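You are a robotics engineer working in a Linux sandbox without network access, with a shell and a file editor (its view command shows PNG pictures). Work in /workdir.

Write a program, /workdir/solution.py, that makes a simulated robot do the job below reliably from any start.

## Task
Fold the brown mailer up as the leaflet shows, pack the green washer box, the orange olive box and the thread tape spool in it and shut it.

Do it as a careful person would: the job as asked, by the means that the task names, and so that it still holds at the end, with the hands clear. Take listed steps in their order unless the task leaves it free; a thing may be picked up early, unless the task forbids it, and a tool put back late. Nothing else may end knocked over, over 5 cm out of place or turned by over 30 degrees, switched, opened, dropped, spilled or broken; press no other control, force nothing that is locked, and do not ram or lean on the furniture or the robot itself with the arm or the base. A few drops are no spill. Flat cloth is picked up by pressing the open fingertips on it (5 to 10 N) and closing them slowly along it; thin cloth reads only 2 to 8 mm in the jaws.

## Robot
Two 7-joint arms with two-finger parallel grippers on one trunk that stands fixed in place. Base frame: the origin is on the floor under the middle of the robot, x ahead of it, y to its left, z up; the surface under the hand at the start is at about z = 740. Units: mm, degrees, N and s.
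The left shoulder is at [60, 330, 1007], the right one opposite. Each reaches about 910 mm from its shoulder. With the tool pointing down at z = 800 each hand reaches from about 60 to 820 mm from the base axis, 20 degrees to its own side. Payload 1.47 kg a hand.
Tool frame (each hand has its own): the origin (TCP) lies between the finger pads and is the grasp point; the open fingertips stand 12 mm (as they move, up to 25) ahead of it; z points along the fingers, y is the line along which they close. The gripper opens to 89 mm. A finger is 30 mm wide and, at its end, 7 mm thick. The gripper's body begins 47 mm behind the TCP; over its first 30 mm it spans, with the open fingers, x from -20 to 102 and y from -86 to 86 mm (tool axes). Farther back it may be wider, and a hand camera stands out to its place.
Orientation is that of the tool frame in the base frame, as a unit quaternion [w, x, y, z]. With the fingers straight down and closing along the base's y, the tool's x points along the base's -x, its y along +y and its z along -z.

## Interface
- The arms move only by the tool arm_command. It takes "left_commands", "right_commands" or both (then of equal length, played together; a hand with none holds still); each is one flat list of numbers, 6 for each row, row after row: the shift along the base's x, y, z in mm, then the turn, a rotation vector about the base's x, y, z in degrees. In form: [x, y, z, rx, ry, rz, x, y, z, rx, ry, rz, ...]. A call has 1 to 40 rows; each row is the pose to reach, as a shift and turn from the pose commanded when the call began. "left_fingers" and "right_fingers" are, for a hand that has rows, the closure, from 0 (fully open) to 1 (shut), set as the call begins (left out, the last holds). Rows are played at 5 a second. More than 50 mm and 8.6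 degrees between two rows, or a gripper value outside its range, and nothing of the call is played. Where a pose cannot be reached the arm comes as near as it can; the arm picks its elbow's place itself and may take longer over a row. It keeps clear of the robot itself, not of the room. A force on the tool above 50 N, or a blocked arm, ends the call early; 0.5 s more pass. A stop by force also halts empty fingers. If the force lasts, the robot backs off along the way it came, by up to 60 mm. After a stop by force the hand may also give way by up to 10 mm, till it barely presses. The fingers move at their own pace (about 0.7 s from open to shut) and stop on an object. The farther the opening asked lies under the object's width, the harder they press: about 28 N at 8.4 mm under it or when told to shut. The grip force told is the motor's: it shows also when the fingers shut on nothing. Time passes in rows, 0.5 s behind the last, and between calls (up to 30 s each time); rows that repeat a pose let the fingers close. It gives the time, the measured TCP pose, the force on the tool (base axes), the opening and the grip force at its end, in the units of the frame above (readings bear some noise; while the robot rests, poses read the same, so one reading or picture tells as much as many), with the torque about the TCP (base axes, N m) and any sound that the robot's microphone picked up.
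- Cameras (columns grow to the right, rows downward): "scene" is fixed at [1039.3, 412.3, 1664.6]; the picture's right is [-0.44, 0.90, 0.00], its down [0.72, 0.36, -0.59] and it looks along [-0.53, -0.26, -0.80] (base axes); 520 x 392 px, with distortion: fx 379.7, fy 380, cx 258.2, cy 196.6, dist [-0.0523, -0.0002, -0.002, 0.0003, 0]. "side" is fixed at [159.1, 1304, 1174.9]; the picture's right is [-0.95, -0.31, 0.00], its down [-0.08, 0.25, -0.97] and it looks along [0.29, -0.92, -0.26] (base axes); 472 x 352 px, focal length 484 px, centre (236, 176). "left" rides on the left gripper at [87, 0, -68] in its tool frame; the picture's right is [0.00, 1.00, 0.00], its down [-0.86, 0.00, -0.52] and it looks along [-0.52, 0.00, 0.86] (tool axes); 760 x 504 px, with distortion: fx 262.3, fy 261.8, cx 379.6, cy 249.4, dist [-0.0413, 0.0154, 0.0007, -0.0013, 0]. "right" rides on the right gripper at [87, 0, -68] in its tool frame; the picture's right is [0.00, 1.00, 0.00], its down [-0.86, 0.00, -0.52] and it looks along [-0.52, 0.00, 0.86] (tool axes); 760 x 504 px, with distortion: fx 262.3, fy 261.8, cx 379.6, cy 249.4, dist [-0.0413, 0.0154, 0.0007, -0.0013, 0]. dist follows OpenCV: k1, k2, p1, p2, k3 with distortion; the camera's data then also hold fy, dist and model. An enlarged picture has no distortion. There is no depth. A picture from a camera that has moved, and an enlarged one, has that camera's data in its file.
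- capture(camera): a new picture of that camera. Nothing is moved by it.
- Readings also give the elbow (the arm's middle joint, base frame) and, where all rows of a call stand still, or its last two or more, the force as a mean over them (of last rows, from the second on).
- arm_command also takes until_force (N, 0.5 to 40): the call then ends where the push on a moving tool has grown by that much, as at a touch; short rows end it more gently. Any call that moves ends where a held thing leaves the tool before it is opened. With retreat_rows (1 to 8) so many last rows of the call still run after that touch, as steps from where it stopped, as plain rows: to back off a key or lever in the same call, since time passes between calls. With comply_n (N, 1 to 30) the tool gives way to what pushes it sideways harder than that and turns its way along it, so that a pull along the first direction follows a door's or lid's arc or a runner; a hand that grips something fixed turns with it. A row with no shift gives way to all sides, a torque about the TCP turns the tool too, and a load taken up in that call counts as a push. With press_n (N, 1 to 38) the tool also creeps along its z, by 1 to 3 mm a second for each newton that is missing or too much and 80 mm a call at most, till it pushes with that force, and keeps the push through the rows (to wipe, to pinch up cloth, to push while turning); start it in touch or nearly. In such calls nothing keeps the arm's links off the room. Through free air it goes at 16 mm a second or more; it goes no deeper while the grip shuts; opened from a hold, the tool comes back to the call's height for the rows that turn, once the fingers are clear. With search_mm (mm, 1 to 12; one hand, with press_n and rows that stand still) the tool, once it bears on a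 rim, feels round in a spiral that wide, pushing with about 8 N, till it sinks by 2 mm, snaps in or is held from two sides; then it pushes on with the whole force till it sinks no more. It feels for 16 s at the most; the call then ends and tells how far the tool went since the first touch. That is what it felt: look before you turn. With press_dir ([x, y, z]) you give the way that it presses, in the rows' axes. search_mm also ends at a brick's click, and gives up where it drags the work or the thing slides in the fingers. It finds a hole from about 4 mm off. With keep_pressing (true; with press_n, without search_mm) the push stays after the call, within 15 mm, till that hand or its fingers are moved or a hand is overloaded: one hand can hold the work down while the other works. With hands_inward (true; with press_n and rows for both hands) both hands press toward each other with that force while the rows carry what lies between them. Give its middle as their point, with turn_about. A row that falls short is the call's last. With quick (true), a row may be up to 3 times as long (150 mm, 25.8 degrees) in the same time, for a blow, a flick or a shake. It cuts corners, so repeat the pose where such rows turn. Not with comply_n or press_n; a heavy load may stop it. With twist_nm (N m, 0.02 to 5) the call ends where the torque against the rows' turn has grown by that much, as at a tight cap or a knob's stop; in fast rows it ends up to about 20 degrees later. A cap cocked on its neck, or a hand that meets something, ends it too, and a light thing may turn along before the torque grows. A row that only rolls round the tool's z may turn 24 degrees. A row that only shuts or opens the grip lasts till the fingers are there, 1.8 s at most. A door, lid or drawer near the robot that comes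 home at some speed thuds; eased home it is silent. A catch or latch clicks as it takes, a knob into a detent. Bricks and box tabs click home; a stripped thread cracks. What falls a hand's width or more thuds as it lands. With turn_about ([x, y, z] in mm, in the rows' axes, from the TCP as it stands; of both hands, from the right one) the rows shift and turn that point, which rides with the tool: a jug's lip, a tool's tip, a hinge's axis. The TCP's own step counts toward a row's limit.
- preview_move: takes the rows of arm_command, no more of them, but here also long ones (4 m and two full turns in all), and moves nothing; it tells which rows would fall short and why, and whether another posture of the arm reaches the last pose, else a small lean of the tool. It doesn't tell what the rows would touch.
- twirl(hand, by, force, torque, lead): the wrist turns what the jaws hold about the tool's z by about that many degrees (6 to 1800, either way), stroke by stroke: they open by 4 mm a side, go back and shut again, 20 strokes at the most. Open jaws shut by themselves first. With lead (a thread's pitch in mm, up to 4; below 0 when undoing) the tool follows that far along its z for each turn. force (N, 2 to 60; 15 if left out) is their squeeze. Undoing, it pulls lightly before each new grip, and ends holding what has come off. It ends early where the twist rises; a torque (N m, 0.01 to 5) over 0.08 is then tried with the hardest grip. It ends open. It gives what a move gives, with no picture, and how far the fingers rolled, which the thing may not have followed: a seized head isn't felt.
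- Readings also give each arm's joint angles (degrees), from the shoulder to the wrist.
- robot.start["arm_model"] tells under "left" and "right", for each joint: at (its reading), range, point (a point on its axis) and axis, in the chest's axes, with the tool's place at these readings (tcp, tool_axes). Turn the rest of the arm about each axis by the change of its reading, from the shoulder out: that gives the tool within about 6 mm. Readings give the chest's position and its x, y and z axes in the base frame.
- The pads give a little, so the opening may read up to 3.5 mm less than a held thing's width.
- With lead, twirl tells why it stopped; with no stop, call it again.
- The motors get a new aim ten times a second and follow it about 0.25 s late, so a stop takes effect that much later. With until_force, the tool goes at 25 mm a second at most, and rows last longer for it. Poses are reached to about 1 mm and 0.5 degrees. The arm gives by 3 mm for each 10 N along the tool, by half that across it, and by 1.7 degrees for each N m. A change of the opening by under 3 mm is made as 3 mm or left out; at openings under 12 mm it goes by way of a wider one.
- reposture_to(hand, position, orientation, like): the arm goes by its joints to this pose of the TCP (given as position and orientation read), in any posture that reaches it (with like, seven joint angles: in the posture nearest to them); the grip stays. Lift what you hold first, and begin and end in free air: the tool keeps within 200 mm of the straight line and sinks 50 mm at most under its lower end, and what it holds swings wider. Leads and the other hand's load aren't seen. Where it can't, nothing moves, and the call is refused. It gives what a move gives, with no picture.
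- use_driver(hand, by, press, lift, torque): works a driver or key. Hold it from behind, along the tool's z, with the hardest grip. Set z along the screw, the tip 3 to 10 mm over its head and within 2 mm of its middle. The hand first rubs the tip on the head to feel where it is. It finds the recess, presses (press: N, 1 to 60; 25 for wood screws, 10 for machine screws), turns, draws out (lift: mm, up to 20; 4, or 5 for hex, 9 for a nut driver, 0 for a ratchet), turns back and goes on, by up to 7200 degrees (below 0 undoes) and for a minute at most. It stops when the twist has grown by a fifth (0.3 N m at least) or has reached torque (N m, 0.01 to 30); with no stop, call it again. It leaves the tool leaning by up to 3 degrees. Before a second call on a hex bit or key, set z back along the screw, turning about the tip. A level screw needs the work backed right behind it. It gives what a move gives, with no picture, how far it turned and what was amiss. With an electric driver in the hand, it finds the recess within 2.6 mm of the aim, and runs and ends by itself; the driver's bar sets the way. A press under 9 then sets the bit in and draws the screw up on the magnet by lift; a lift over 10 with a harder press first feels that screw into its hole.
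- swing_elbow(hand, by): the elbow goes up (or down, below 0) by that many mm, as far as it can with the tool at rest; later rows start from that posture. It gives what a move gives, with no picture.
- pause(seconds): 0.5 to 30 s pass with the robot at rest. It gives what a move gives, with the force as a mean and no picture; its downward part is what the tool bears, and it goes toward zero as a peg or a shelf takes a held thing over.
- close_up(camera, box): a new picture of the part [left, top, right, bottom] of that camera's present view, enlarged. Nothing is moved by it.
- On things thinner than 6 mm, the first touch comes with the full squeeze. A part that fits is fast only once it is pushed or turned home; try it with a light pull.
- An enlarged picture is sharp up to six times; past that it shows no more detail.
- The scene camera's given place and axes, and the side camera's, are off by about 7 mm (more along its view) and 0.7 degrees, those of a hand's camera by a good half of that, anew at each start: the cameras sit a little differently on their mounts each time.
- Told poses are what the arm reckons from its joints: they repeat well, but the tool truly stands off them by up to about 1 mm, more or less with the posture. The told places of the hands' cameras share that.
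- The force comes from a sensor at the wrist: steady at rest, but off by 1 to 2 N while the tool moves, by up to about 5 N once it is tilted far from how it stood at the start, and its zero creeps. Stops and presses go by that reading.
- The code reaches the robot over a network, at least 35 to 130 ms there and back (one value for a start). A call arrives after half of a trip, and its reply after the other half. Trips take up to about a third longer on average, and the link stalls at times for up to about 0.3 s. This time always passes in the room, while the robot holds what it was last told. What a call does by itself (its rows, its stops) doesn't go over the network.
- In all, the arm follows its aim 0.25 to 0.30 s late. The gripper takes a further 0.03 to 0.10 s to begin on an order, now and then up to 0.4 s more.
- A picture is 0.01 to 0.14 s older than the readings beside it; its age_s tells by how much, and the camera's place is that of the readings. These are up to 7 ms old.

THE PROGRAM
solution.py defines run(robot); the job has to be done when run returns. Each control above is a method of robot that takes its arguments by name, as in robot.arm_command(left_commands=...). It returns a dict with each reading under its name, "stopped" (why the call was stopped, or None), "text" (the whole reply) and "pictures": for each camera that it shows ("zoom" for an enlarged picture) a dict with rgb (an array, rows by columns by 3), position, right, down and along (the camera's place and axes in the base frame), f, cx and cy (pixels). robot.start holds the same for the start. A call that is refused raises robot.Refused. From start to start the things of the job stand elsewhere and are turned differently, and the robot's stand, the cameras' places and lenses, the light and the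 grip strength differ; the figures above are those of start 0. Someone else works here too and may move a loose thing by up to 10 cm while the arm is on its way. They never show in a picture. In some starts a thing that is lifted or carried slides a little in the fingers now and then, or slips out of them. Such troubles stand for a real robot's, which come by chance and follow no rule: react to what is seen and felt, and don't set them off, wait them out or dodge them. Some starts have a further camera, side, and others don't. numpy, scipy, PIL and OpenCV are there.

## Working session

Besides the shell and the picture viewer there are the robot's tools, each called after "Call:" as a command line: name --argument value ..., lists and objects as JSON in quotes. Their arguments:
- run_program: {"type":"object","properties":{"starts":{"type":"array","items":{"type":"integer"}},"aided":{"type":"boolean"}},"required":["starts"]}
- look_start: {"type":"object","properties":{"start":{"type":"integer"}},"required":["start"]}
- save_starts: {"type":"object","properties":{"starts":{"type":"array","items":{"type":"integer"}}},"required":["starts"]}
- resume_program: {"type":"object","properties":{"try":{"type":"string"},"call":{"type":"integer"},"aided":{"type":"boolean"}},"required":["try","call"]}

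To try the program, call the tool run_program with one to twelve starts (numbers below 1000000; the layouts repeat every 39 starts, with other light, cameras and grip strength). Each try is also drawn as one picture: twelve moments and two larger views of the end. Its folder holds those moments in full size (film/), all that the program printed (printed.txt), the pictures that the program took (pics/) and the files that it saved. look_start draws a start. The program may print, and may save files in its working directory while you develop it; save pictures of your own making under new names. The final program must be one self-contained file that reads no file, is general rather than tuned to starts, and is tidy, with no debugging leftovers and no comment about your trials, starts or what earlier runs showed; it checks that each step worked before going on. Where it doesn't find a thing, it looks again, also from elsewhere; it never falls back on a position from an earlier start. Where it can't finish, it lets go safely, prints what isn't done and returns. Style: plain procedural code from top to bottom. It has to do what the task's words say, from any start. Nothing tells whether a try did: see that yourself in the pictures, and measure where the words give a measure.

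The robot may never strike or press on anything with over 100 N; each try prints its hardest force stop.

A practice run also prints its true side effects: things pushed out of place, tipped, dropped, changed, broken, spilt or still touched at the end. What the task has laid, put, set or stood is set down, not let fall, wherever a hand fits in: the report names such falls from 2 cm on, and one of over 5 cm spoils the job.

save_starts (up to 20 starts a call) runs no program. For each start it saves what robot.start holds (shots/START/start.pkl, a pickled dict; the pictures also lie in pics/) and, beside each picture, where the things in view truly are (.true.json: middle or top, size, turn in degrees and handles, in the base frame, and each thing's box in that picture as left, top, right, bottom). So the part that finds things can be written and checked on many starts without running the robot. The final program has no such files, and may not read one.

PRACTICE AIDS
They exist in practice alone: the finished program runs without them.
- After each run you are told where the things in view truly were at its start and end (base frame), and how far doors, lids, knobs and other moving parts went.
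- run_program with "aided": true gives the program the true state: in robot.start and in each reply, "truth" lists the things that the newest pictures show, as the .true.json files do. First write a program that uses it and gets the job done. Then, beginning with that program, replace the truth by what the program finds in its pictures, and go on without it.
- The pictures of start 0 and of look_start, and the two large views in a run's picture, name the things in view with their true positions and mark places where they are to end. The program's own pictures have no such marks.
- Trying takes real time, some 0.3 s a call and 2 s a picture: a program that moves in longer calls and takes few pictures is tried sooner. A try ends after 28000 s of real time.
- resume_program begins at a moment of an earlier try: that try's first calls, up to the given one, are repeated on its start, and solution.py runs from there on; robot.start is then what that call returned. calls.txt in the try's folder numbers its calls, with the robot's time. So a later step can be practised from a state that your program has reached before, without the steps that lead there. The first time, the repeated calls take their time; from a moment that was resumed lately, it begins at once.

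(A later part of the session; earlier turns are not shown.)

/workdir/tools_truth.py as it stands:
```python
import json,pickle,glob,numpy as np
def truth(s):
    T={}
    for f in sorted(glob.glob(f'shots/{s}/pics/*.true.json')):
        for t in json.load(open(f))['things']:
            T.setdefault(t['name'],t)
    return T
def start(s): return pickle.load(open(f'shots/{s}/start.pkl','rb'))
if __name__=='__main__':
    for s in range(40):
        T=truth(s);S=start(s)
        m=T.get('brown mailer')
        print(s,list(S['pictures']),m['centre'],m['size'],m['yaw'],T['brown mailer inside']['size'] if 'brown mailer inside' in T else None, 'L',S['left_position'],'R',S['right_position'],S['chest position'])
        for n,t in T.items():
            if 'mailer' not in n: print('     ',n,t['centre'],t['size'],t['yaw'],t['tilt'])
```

View /workdir/shots/0/pics/000_right.png

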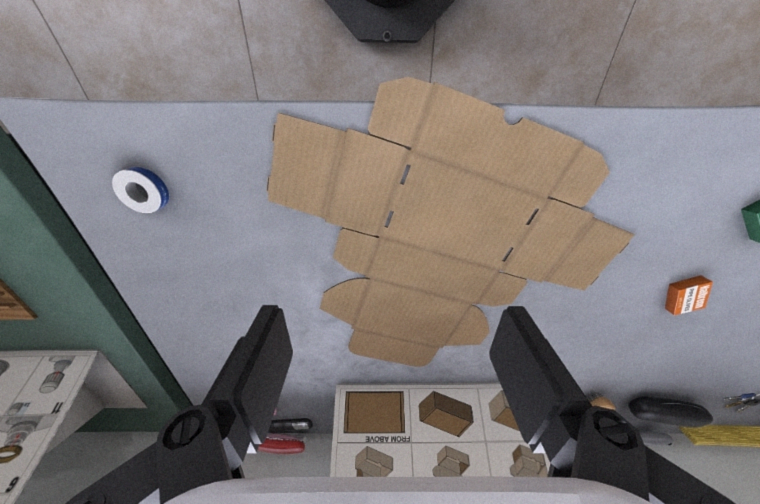

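```bash
cd /workdir; mkdir -p v; python3 -c "
from PIL import Image,ImageDraw
for k in range(4):
    M=Image.new('RGB',(520*4,392*3))
    for i in range(10):
        s=k*10+i
        im=Image.open(f'shots/{s}/pics/000_scene.png').convert('RGB').resize((520,392))
        ImageDraw.Draw(im).text((5,5),str(s),fill=(255,255,0))
        M.paste(im,(520*(i%4),392*(i//4)))
    M.save(f'v/scene{k}.png')
from tools_truth import *
import json
names=set()
for s in range(40):
    T=truth(s); names|=set(T)
print(sorted(names))
for s in (15,1):
  for n,t in truth(s).items(): print(n,{k:v for k,v in t.items() if k not in('name','box')})
"
```

```text
['brown mailer', 'brown mailer back wall', 'brown mailer front wall', 'brown mailer inside', 'brown mailer left back ear', 'brown mailer left front ear', 'brown mailer left inner wall', 'brown mailer left lid wing', 'brown mailer left outer wall', 'brown mailer left wall top', 'brown mailer lid', 'brown mailer right back ear', 'brown mailer right front ear', 'brown mailer right inner wall', 'brown mailer right lid wing', 'brown mailer right outer wall', 'brown mailer right wall top', 'brown mailer tuck flap', 'green washer box', 'orange olive box', 'thread tape spool']
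brown mailer {'centre': [592.0, -126.0, 741.0], 'size': [186.0, 113.0, 3.0], 'yaw': -89.0, 'tilt': 0, 'foot_top_z': [740.0, 743.0]}
green washer box {'centre': [612.0, 213.0, 748.0], 'size': [62.0, 40.0, 16.0], 'yaw': -118.0, 'tilt': 0, 'foot_top_z': [740.0, 756.0]}
brown mailer inside {'top': [596.0, -126.0, 743.0], 'size': [142.0, 86.0], 'yaw': -89.0}
orange olive box {'centre': [497.0, 248.0, 748.0], 'size': [56.0, 42.0, 16.0], 'yaw': 104.0, 'tilt': 0, 'foot_top_z': [740.0, 756.0]}
thread tape spool {'centre': [675.0, -478.0, 748.0], 'size': [52.0, 52.0, 16.0], 'yaw': -50.0, 'tilt': 0, 'foot_top_z': [740.0, 756.0]}
brown mailer right front ear {'centre': [504.0, -242.0, 741.0], 'handles': [[508.0, -262.0, 741.0]], 'moves': 'turns', 'axis': [-1.0, -0.02, 0.0], 'pivot': [502.0, -217.0, 741.0], 'now': -0.0, 'shut_open': [90.0, 0.0]}
brown mailer front wall {'centre': [501.0, -127.0, 741.0], 'moves': 'turns', 'axis': [-0.02, 1.0, 0.0], 'pivot': [535.0, -127.0, 741.0], 'now': 0.0, 'shut_open': [90.0, 0.0]}
brown mailer left front ear {'centre': [500.0, -12.0, 741.0], 'handles': [[504.0, 7.0, 741.0]], 'moves': 'turns', 'axis': [1.0, 0.02, 0.0], 'pivot': [499.0, -37.0, 741.0], 'now': -0.0, 'shut_open': [90.0, 0.0]}
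brown mailer right outer wall {'centre': [594.0, -254.0, 741.0], 'moves': 'turns', 'axis': [-1.0, -0.02, 0.0], 'pivot': [593.0, -219.0, 741.0], 'now': -0.0, 'shut_open': [90.0, 0.0]}
brown mailer right wall top {'centre': [595.0, -292.0, 741.0], 'moves': 'turns', 'axis': [-1.0, -0.02, 0.0], 'pivot': [595.0, -288.0, 741.0], 'now': 0.0, 'shut_open': [90.0, 0.0]}
brown mailer left inner wall {'centre': [588.0, 77.0, 741.0], 'handles': [[588.0, 104.0, 741.0]], 'moves': 'turns', 'axis': [1.0, 0.02, 0.0], 'pivot': [589.0, 43.0, 741.0], 'now': 0.0, 'shut_open': [90.0, 0.0]}
brown mailer right inner wall {'centre': [595.0, -329.0, 741.0], 'handles': [[596.0, -355.0, 741.0]], 'moves': 'turns', 'axis': [-1.0, -0.02, 0.0], 'pivot': [595.0, -295.0, 741.0], 'now': 0.0, 'shut_open': [90.0, 0.0]}
brown mailer left wall top {'centre': [589.0, 40.0, 741.0], 'moves': 'turns', 'axis': [1.0, 0.02, 0.0], 'pivot': [589.0, 37.0, 741.0], 'now': 0.0, 'shut_open': [90.0, 0.0]}
brown mailer left outer wall {'centre': [590.0, 2.0, 741.0], 'moves': 'turns', 'axis': [1.0, 0.02, 0.0], 'pivot': [590.0, -32.0, 741.0], 'now': -0.0, 'shut_open': [90.0, 0.0]}
brown mailer right back ear {'centre': [683.0, -239.0, 741.0], 'handles': [[680.0, -259.0, 741.0]], 'moves': 'turns', 'axis': [-1.0, -0.02, 0.0], 'pivot': [685.0, -214.0, 741.0], 'now': 0.0, 'shut_open': [90.0, 0.0]}
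brown mailer back wall {'centre': [683.0, -124.0, 741.0], 'moves': 'turns', 'axis': [0.02, -1.0, 0.0], 'pivot': [648.0, -125.0, 741.0], 'now': -0.0, 'shut_open': [90.0, 0.0]}
brown mailer {'centre': [626.0, -73.0, 741.0], 'size': [186.0, 113.0, 3.0], 'yaw': 91.0, 'tilt': 0, 'foot_top_z': [740.0, 743.0]}
green washer box {'centre': [619.0, 235.0, 748.0], 'size': [62.0, 40.0, 16.0], 'yaw': -5.0, 'tilt': 0, 'foot_top_z': [740.0, 756.0]}
brown mailer inside {'top': [622.0, -73.0, 743.0], 'size': [142.0, 86.0], 'yaw': 91.0}
orange olive box {'centre': [496.0, 157.0, 748.0], 'size': [56.0, 42.0, 16.0], 'yaw': 46.0, 'tilt': 0, 'foot_top_z': [740.0, 756.0]}
thread tape spool {'centre': [568.0, -460.0, 748.0], 'size': [52.0, 52.0, 16.0], 'yaw': 63.0, 'tilt': 0, 'foot_top_z': [740.0, 756.0]}
brown mailer left inner wall {'centre': [631.0, -276.0, 741.0], 'handles': [[632.0, -302.0, 741.0]], 'moves': 'turns', 'axis': [-1.0, -0.03, 0.0], 'pivot': [630.0, -242.0, 741.0], 'now': 0.0, 'shut_open': [90.0, 0.0]}
brown mailer left wall top {'centre': [630.0, -239.0, 741.0], 'moves': 'turns', 'axis': [-1.0, -0.03, 0.0], 'pivot': [630.0, -235.0, 741.0], 'now': 0.0, 'shut_open': [90.0, 0.0]}
brown mailer left back ear {'centre': [539.0, -190.0, 741.0], 'handles': [[544.0, -209.0, 741.0]], 'moves': 'turns', 'axis': [-1.0, -0.03, 0.0], 'pivot': [536.0, -165.0, 741.0], 'now': 0.0, 'shut_open': [90.0, 0.0]}
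brown mailer left outer wall {'centre': [629.0, -201.0, 741.0], 'moves': 'turns', 'axis': [-1.0, -0.03, 0.0], 'pivot': [628.0, -166.0, 741.0], 'now': -0.0, 'shut_open': [90.0, 0.0]}
brown mailer left lid wing {'centre': [448.0, -185.0, 741.0], 'handles': [[438.0, -212.0, 741.0]], 'moves': 'turns', 'axis': [-1.0, -0.03, 0.0], 'pivot': [449.0, -159.0, 741.0], 'now': 0.0, 'shut_open': [90.0, 0.0]}
brown mailer left front ear {'centre': [718.0, -186.0, 741.0], 'handles': [[715.0, -205.0, 741.0]], 'moves': 'turns', 'axis': [-1.0, -0.03, 0.0], 'pivot': [720.0, -160.0, 741.0], 'now': -0.0, 'shut_open': [90.0, 0.0]}
brown mailer back wall {'centre': [535.0, -75.0, 741.0], 'moves': 'turns', 'axis': [-0.03, 1.0, 0.0], 'pivot': [569.0, -74.0, 741.0], 'now': -0.0, 'shut_open': [90.0, 0.0]}
brown mailer lid {'centre': [446.0, -78.0, 741.0], 'moves': 'turns', 'axis': [-0.03, 1.0, 0.0], 'pivot': [500.0, -76.0, 741.0], 'now': -0.0, 'shut_open': [90.0, 0.0]}
brown mailer right lid wing {'centre': [443.0, 30.0, 741.0], 'handles': [[431.0, 56.0, 741.0]], 'moves': 'turns', 'axis': [1.0, 0.03, 0.0], 'pivot': [445.0, 4.0, 741.0], 'now': 0.0, 'shut_open': [90.0, 0.0]}
brown mailer front wall {'centre': [717.0, -71.0, 741.0], 'moves': 'turns', 'axis': [0.03, -1.0, 0.0], 'pivot': [682.0, -71.0, 741.0], 'now': 0.0, 'shut_open': [90.0, 0.0]}
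brown mailer right back ear {'centre': [533.0, 40.0, 741.0], 'handles': [[537.0, 59.0, 741.0]], 'moves': 'turns', 'axis': [1.0, 0.03, 0.0], 'pivot': [532.0, 15.0, 741.0], 'now': 0.0, 'shut_open': [90.0, 0.0]}
```

View /workdir/v/scene0.png

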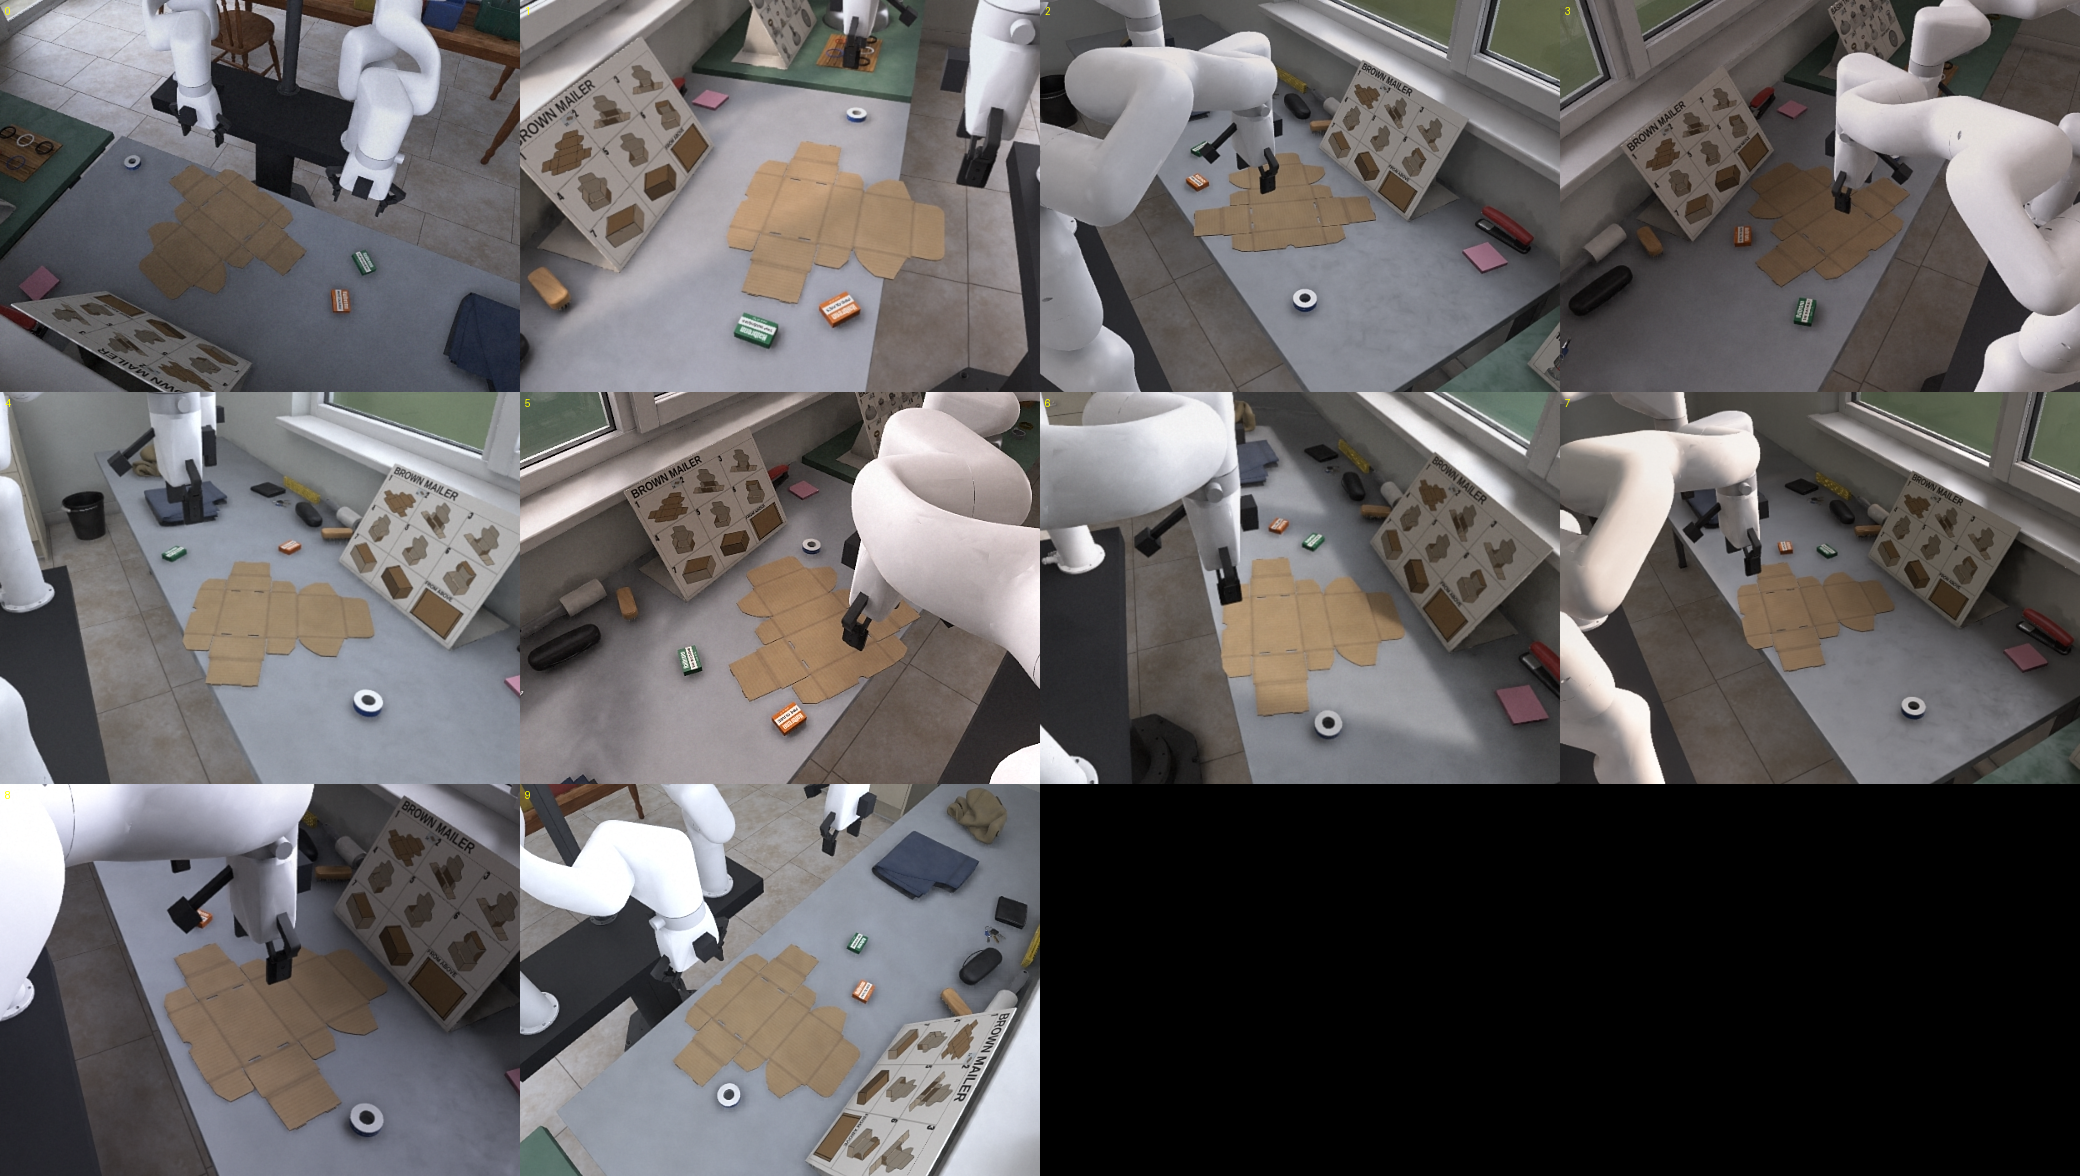

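```bash
cd /workdir; cat > solution.py <<'E'
import numpy as np, pickle
from PIL import Image
def run(robot):
    print(robot.start.get('truth'))
    def sv(r,n):
        for c,p in r['pictures'].items():
            Image.fromarray(p['rgb']).save(f'{n}_{c}.png')
    r=robot.close_up(camera='scene',box=[330,60,520,260]); sv(r,'a')
    print(r['text'])
    r=robot.close_up(camera='scene',box=[170,150,390,320]); sv(r,'b')
    r=robot.close_up(camera='scene',box=[80,0,220,140]); sv(r,'c')
    r=robot.capture(camera='right'); sv(r,'d')
    print(r['text'])
    r=robot.arm_command(right_commands=[0,0,0,0,0,0]*5,right_fingers=1.0); sv(r,'e')
    print(r)
E
```

```text
(no output)
```

Call:
run_program --starts '[4]' --aided true

```text
start 4: the program ran to its end; ended at 3 s after 5 calls; force stops 0; side effects: none; picture: runs/003_start4/film.png
truly, at the start (base frame, mm): brown mailer middle [531.0, 43.0, 741.0], turned -119.0 degrees; green washer box middle [458.0, 383.0, 748.0], turned 31.0 degrees; brown mailer inside top [535.0, 41.0, 743.0], turned -119.0 degrees; orange olive box middle [779.0, 275.0, 748.0], turned -159.0 degrees; thread tape spool middle [621.0, -317.0, 748.0], turned 121.0 degrees; brown mailer left inner wall middle [630.0, 221.0, 741.0], turned to 0.0 degrees (shut 90.0, open 0.0); brown mailer left wall top middle [612.0, 188.0, 741.0], turned to 0.0 degrees (shut 90.0, open 0.0); brown mailer left front ear middle [509.0, 188.0, 741.0], turned to -0.0 degrees (shut 90.0, open 0.0); brown mailer right front ear middle [397.0, -14.0, 741.0], turned to -0.0 degrees (shut 90.0, open 0.0); brown mailer right wall top middle [451.0, -102.0, 741.0], turned to 0.0 degrees (shut 90.0, open 0.0); brown mailer right outer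 wall middle [469.0, -68.0, 741.0], turned to -0.0 degrees (shut 90.0, open 0.0); brown mailer right inner wall middle [433.0, -134.0, 741.0], turned to 0.0 degrees (shut 90.0, open 0.0); brown mailer left outer wall middle [594.0, 155.0, 741.0], turned to -0.0 degrees (shut 90.0, open 0.0); brown mailer front wall middle [452.0, 88.0, 741.0], turned to 0.0 degrees (shut 90.0, open 0.0); brown mailer right back ear middle [554.0, -101.0, 741.0], turned to 0.0 degrees (shut 90.0, open 0.0); brown mailer left back ear middle [666.0, 100.0, 741.0], turned to 0.0 degrees (shut 90.0, open 0.0)
truly, at the end (base frame, mm): brown mailer middle [531.0, 43.0, 741.0], turned -119.0 degrees; green washer box middle [458.0, 383.0, 748.0], turned 31.0 degrees; brown mailer inside top [535.0, 41.0, 743.0], turned -119.0 degrees; orange olive box middle [779.0, 275.0, 748.0], turned -159.0 degrees; thread tape spool middle [621.0, -317.0, 748.0], turned 121.0 degrees; brown mailer left inner wall middle [630.0, 221.0, 741.0], turned to 0.0 degrees (shut 90.0, open 0.0); brown mailer left wall top middle [612.0, 188.0, 741.0], turned to 0.0 degrees (shut 90.0, open 0.0); brown mailer left front ear middle [509.0, 188.0, 741.0], turned to -0.0 degrees (shut 90.0, open 0.0); brown mailer right front ear middle [397.0, -14.0, 741.0], turned to -0.0 degrees (shut 90.0, open 0.0); brown mailer right wall top middle [451.0, -102.0, 741.0], turned to 0.0 degrees (shut 90.0, open 0.0); brown mailer right outer wall middle [469.0, -68.0, 741.0], turned to -0.0 degrees (shut 90.0, open 0.0); brown mailer right inner wall middle [433.0, -134.0, 741.0], turned to 0.0 degrees (shut 90.0, open 0.0); brown mailer left outer wall middle [594.0, 155.0, 741.0], turned to -0.0 degrees (shut 90.0, open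 0.0); brown mailer front wall middle [452.0, 88.0, 741.0], turned to 0.0 degrees (shut 90.0, open 0.0); brown mailer right back ear middle [554.0, -101.0, 741.0], turned to 0.0 degrees (shut 90.0, open 0.0); brown mailer left back ear middle [666.0, 100.0, 741.0], turned to 0.0 degrees (shut 90.0, open 0.0)
truly, parts that move: brown mailer left inner wall turns from 90 (shut) to 0 (open) degrees: 0 at the start, 0 to 0 on the way, 0 at the end; brown mailer left wall top turns from 90 (shut) to 0 (open) degrees: 0 at the start, 0 to 0 on the way, 0 at the end; brown mailer left front ear turns from 90 (shut) to 0 (open) degrees: -0 at the start, -0 to -0 on the way, -0 at the end; brown mailer right front ear turns from 90 (shut) to 0 (open) degrees: -0 at the start, -0 to -0 on the way, -0 at the end; brown mailer right wall top turns from 90 (shut) to 0 (open) degrees: 0 at the start, 0 to 0 on the way, 0 at the end; brown mailer right outer wall turns from 90 (shut) to 0 (open) degrees: -0 at the start, -0 to -0 on the way, -0 at the end; brown mailer right inner wall turns from 90 (shut) to 0 (open) degrees: 0 at the start, 0 to 0 on the way, 0 at the end; brown mailer left outer wall turns from 90 (shut) to 0 (open) degrees: -0 at the start, -0 to -0 on the way, -0 at the end
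op_z': [740.0, 756.0]}, {'name': 'thread tape spool', 'centre': [621.0, -317.0, 748.0], 'size': [52.0, 52.0, 16.0], 'yaw': 121.0, 'tilt': 0, 'foot_top_z': [740.0, 756.0]}, {'name': 'brown mailer left inner wall', 'centre': [630.0, 221.0, 741.0], 'handles': [[643.0, 244.0, 741.0]], 'moves': 'turns', 'axis': [0.87, -0.49, 0.0], 'pivot': [614.0, 191.0, 741.0], 'now': 0.0, 'shut_open': [90.0, 0.0]}, {'name': 'brown mailer left wall top', 'centre': [612.0, 188.0, 741.0], 'moves': 'turns', 'axis': [0.87, -0.49, 0.0], 'pivot': [610.0, 185.0, 741.0], 'now': 0.0, 'shut_open': [90.0, 0.0]}, {'name': 'brown mailer left front ear', 'centre': [509.0, 188.0, 741.0], 'handles': [[522.0, 203.0, 741.0]], 'moves': 'turns', 'axis': [0.87, -0.49, 0.0], 'pivot': [495.0, 167.0, 741.0], 'now': -0.0, 'shut_open': [90.0, 0.0]}, {'name': 'brown mailer right front ear', 'centre': [397.0, -14.0, 741.0], 'handles': [[391.0, -32.0, 741.0]], 'moves': 'turns', 'axis': [-0.87, 0.49, 0.0], 'pivot': [408.0, 9.0, 741.0], 'now': -0.0, 'shut_open': [90.0, 0.0]}, {'name': 'brown mailer right wall top', 'centre': [451.0, -102.0, 741.0], 'moves': 'turns', 'axis': [-0.87, 0.49, 0.0], 'pivot': [452.0, -98.0, 741.0], 'now': 0.0, 'shut_open': [90.0, 0.0]}, {'name': 'brown mailer right outer wall', 'centre': [469.0, -68.0, 741.0], 'moves': 'turns', 'axis': [-0.87, 0.49, 0.0], 'pivot': [486.0, -38.0, 741.0], 'now': -0.0, 'shut_open': [90.0, 0.0]}, {'name': 'brown mailer right inner wall', 'centre': [433.0, -134.0, 741.0], 'handles': [[420.0, -157.0, 741.0]], 'moves': 'turns', 'axis': [-0.87, 0.49, 0.0], 'pivot': [449.0, -104.0, 741.0], 'now': 0.0, 'shut_open': [90.0, 0.0]}, {'name': 'brown mailer left outer wall', 'centre': [594.0, 155.0, 741.0], 'moves': 'turns', 'axis': [0.87, -0.49, 0.0], 'pivot': [577.0, 125.0, 741.0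], 'now': -0.0, 'shut_open': [90.0, 0.0]}, {'name': 'brown mailer front wall', 'centre': [452.0, 88.0, 741.0], 'moves': 'turns', 'axis': [0.49, 0.87, 0.0], 'pivot': [482.0, 71.0, 741.0], 'now': 0.0, 'shut_open': [90.0, 0.0]}, {'name': 'brown mailer right back ear', 'centre': [554.0, -101.0, 741.0], 'handles': [[541.0, -116.0, 741.0]], 'moves': 'turns', 'axis': [-0.87, 0.49, 0.0], 'pivot': [568.0, -80.0, 741.0], 'now': 0.0, 'shut_open': [90.0, 0.0]}, {'name': 'brown mailer left back ear', 'centre': [666.0, 100.0, 741.0], 'handles': [[672.0, 119.0, 741.0]], 'moves': 'turns', 'axis': [0.87, -0.49, 0.0], 'pivot': [655.0, 77.0, 741.0], 'now': 0.0, 'shut_open': [90.0, 0.0]}], 'pictures': {}}
```

```bash
cd /workdir; ls -R runs; cat runs/003_start4/calls.txt; cut -c1-600 runs/003_start4/printed.txt | head -60
```

```text
runs:
003_start4

runs/003_start4:
a_zoom.png
b_zoom.png
c_zoom.png
calls.txt
d_right.png
film
film.png
pics
printed.txt
solution.py

runs/003_start4/film:
00_0s.png
01_0s.png
02_0s.png
03_0s.png
04_0s.png
05_0s.png
06_3s.png
07_3s.png
08_3s.png
09_3s.png
10_3s.png
11_3s.png

runs/003_start4/pics:
000_left.json
000_left.png
000_right.json
000_right.png
000_scene.json
000_scene.png
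000_side.json
000_side.png
001_zoom.json
001_zoom.png
002_zoom.json
002_zoom.png
003_zoom.json
003_zoom.png
004_right.json
004_right.png
1 0.1 s close_up
2 0.3 s close_up
3 0.5 s close_up
4 0.7 s capture
5 3.1 s arm_command
[{'name': 'brown mailer', 'centre': [531.0, 43.0, 741.0], 'size': [186.0, 113.0, 3.0], 'yaw': -119.0, 'tilt': 0, 'foot_top_z': [740.0, 743.0]}, {'name': 'green washer box', 'centre': [458.0, 383.0, 748.0], 'size': [62.0, 40.0, 16.0], 'yaw': 31.0, 'tilt': 0, 'foot_top_z': [740.0, 756.0]}, {'name': 'brown mailer inside', 'top': [535.0, 41.0, 743.0], 'size': [142.0, 86.0], 'yaw': -119.0}, {'name': 'orange olive box', 'centre': [779.0, 275.0, 748.0], 'size': [56.0, 42.0, 16.0], 'yaw': -159.0, 'tilt': 0, 'foot_top_z': [740.0, 756.0]}, {'name': 'thread tape spool', 'centre': [621.0, -317.0, 748.0], 
1.92 times; it has an f, cx and cy of its own
taken
{'stopped': None, 'text': "time: 3.1\nleft_position: [559.2, 354.2, 1026.0]\nleft_orientation: [0.0, -0.001, 1.0, 0.0]\nleft_wrist_force: [0.0, 0.0, 0.1]\nleft_mean force: [-0.04, -0.01, 0.1]\nleft_wrist_torque: [0.0, -0.01, 0.0]\nleft_opening: 88.9\nleft_finger_force: 0.0\nleft_joint angles: [104.0, -33.6, -87.5, 100.5, -33.9, 82.6, -158.0]\nleft_elbow: [150.0, 472.9, 1252.1]\nright_position: [386.5, -64.7, 1077.0]\nright_orientation: [0.0, 0.0, 1.0, 0.0]\nright_wrist_force: [0.0, -0.1, -0.1]\nright_mean force: [0.01, -0.03, -0.01]\nright_wrist_torque: [0.01, -0.01, 0.0]\nright_opening: 0.0\n
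```

View /workdir/runs/003_start4/a_zoom.png

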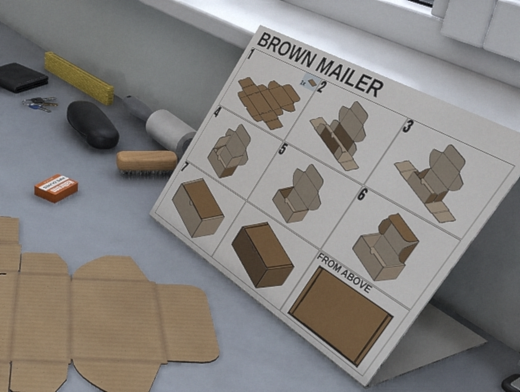

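View /workdir/runs/003_start4/b_zoom.png

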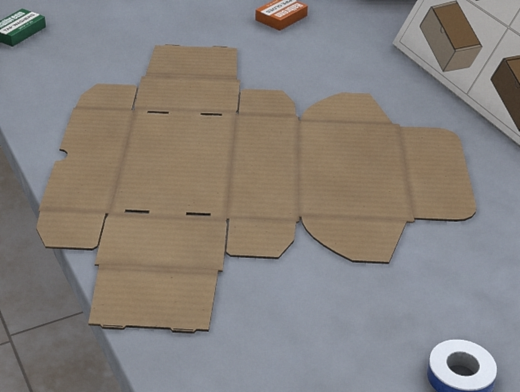

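View /workdir/runs/003_start4/film.png

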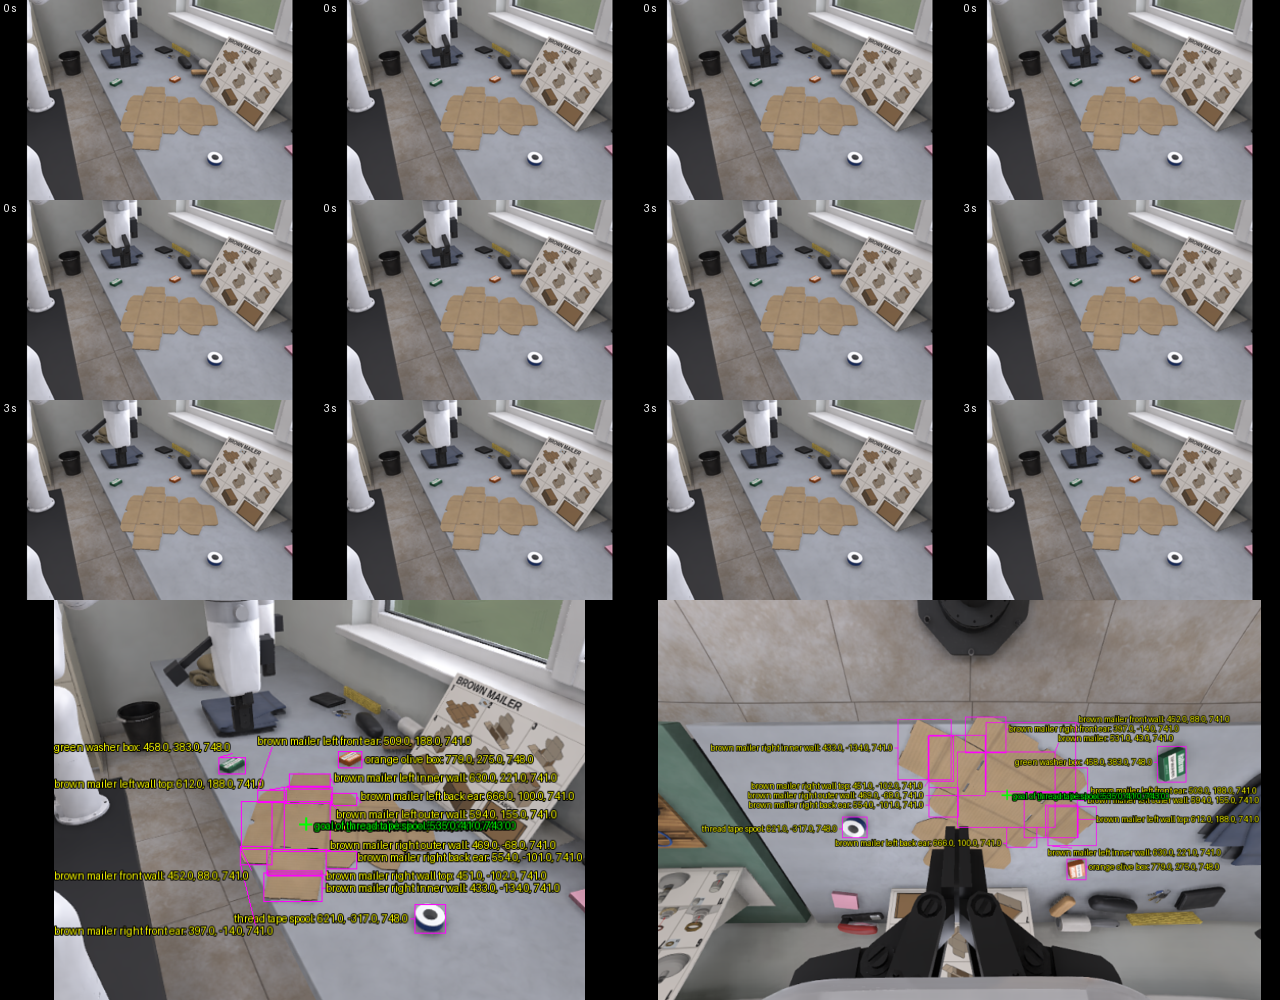

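```bash
cd /workdir; cat > solution.py <<'E'
import numpy as np, pickle
from PIL import Image
def run(robot):
    def sv(r,n):
        for c,p in r['pictures'].items():
            Image.fromarray(p['rgb']).save(f'{n}_{c}.png')
    ims=[]
    for (x,y) in [(428,112),(455,124),(488,140),(414,138),(440,155),(474,178),(402,166),(428,190),(455,215)]:
        r=robot.close_up(camera='scene',box=[x-26,y-20,x+26,y+20]); ims.append(r['pictures']['zoom']['rgb'])
    Image.fromarray(np.vstack([np.hstack(ims[i*3:i*3+3]) for i in range(3)])).save('leaf.png')
    r=robot.close_up(camera='scene',box=[80,0,220,140]); sv(r,'c')
E
```

```text
(no output)
```

Call:
run_program --starts '[4]'

```text
start 4: the program ran to its end; ended at 2 s after 10 calls; force stops 0; side effects: none; picture: runs/004_start4/film.png
truly, at the start (base frame, mm): brown mailer middle [531.0, 43.0, 741.0], turned -119.0 degrees; green washer box middle [458.0, 383.0, 748.0], turned 31.0 degrees; brown mailer inside top [535.0, 41.0, 743.0], turned -119.0 degrees; orange olive box middle [779.0, 275.0, 748.0], turned -159.0 degrees; thread tape spool middle [621.0, -317.0, 748.0], turned 121.0 degrees; brown mailer left inner wall middle [630.0, 221.0, 741.0], turned to 0.0 degrees (shut 90.0, open 0.0); brown mailer left wall top middle [612.0, 188.0, 741.0], turned to 0.0 degrees (shut 90.0, open 0.0); brown mailer left front ear middle [509.0, 188.0, 741.0], turned to -0.0 degrees (shut 90.0, open 0.0); brown mailer right front ear middle [397.0, -14.0, 741.0], turned to -0.0 degrees (shut 90.0, open 0.0); brown mailer right wall top middle [451.0, -102.0, 741.0], turned to 0.0 degrees (shut 90.0, open 0.0); brown mailer right outer wall middle [469.0, -68.0, 741.0], turned to -0.0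 degrees (shut 90.0, open 0.0); brown mailer right inner wall middle [433.0, -134.0, 741.0], turned to 0.0 degrees (shut 90.0, open 0.0); brown mailer left outer wall middle [594.0, 155.0, 741.0], turned to -0.0 degrees (shut 90.0, open 0.0); brown mailer front wall middle [452.0, 88.0, 741.0], turned to 0.0 degrees (shut 90.0, open 0.0); brown mailer right back ear middle [554.0, -101.0, 741.0], turned to 0.0 degrees (shut 90.0, open 0.0); brown mailer left back ear middle [666.0, 100.0, 741.0], turned to 0.0 degrees (shut 90.0, open 0.0)
truly, at the end (base frame, mm): brown mailer middle [531.0, 43.0, 741.0], turned -119.0 degrees; green washer box middle [458.0, 383.0, 748.0], turned 31.0 degrees; brown mailer inside top [535.0, 41.0, 743.0], turned -119.0 degrees; orange olive box middle [779.0, 275.0, 748.0], turned -159.0 degrees; thread tape spool middle [621.0, -317.0, 748.0], turned 121.0 degrees; brown mailer left inner wall middle [630.0, 221.0, 741.0], turned to 0.0 degrees (shut 90.0, open 0.0); brown mailer left wall top middle [612.0, 188.0, 741.0], turned to 0.0 degrees (shut 90.0, open 0.0); brown mailer left front ear middle [509.0, 188.0, 741.0], turned to -0.0 degrees (shut 90.0, open 0.0); brown mailer right front ear middle [397.0, -14.0, 741.0], turned to -0.0 degrees (shut 90.0, open 0.0); brown mailer right wall top middle [451.0, -102.0, 741.0], turned to 0.0 degrees (shut 90.0, open 0.0); brown mailer right outer wall middle [469.0, -68.0, 741.0], turned to -0.0 degrees (shut 90.0, open 0.0); brown mailer right inner wall middle [433.0, -134.0, 741.0], turned to 0.0 degrees (shut 90.0, open 0.0); brown mailer left outer wall middle [594.0, 155.0, 741.0], turned to -0.0 degrees (shut 90.0, open 0.0); brown mailer front wall middle [452.0, 88.0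, 741.0], turned to 0.0 degrees (shut 90.0, open 0.0); brown mailer right back ear middle [554.0, -101.0, 741.0], turned to 0.0 degrees (shut 90.0, open 0.0); brown mailer left back ear middle [666.0, 100.0, 741.0], turned to 0.0 degrees (shut 90.0, open 0.0)
truly, parts that move: brown mailer left inner wall turns from 90 (shut) to 0 (open) degrees: 0 at the start, 0 to 0 on the way, 0 at the end; brown mailer left wall top turns from 90 (shut) to 0 (open) degrees: 0 at the start, 0 to 0 on the way, 0 at the end; brown mailer left front ear turns from 90 (shut) to 0 (open) degrees: -0 at the start, -0 to -0 on the way, -0 at the end; brown mailer right front ear turns from 90 (shut) to 0 (open) degrees: -0 at the start, -0 to -0 on the way, -0 at the end; brown mailer right wall top turns from 90 (shut) to 0 (open) degrees: 0 at the start, 0 to 0 on the way, 0 at the end; brown mailer right outer wall turns from 90 (shut) to 0 (open) degrees: -0 at the start, -0 to -0 on the way, -0 at the end; brown mailer right inner wall turns from 90 (shut) to 0 (open) degrees: 0 at the start, 0 to 0 on the way, 0 at the end; brown mailer left outer wall turns from 90 (shut) to 0 (open) degrees: -0 at the start, -0 to -0 on the way, -0 at the end
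```

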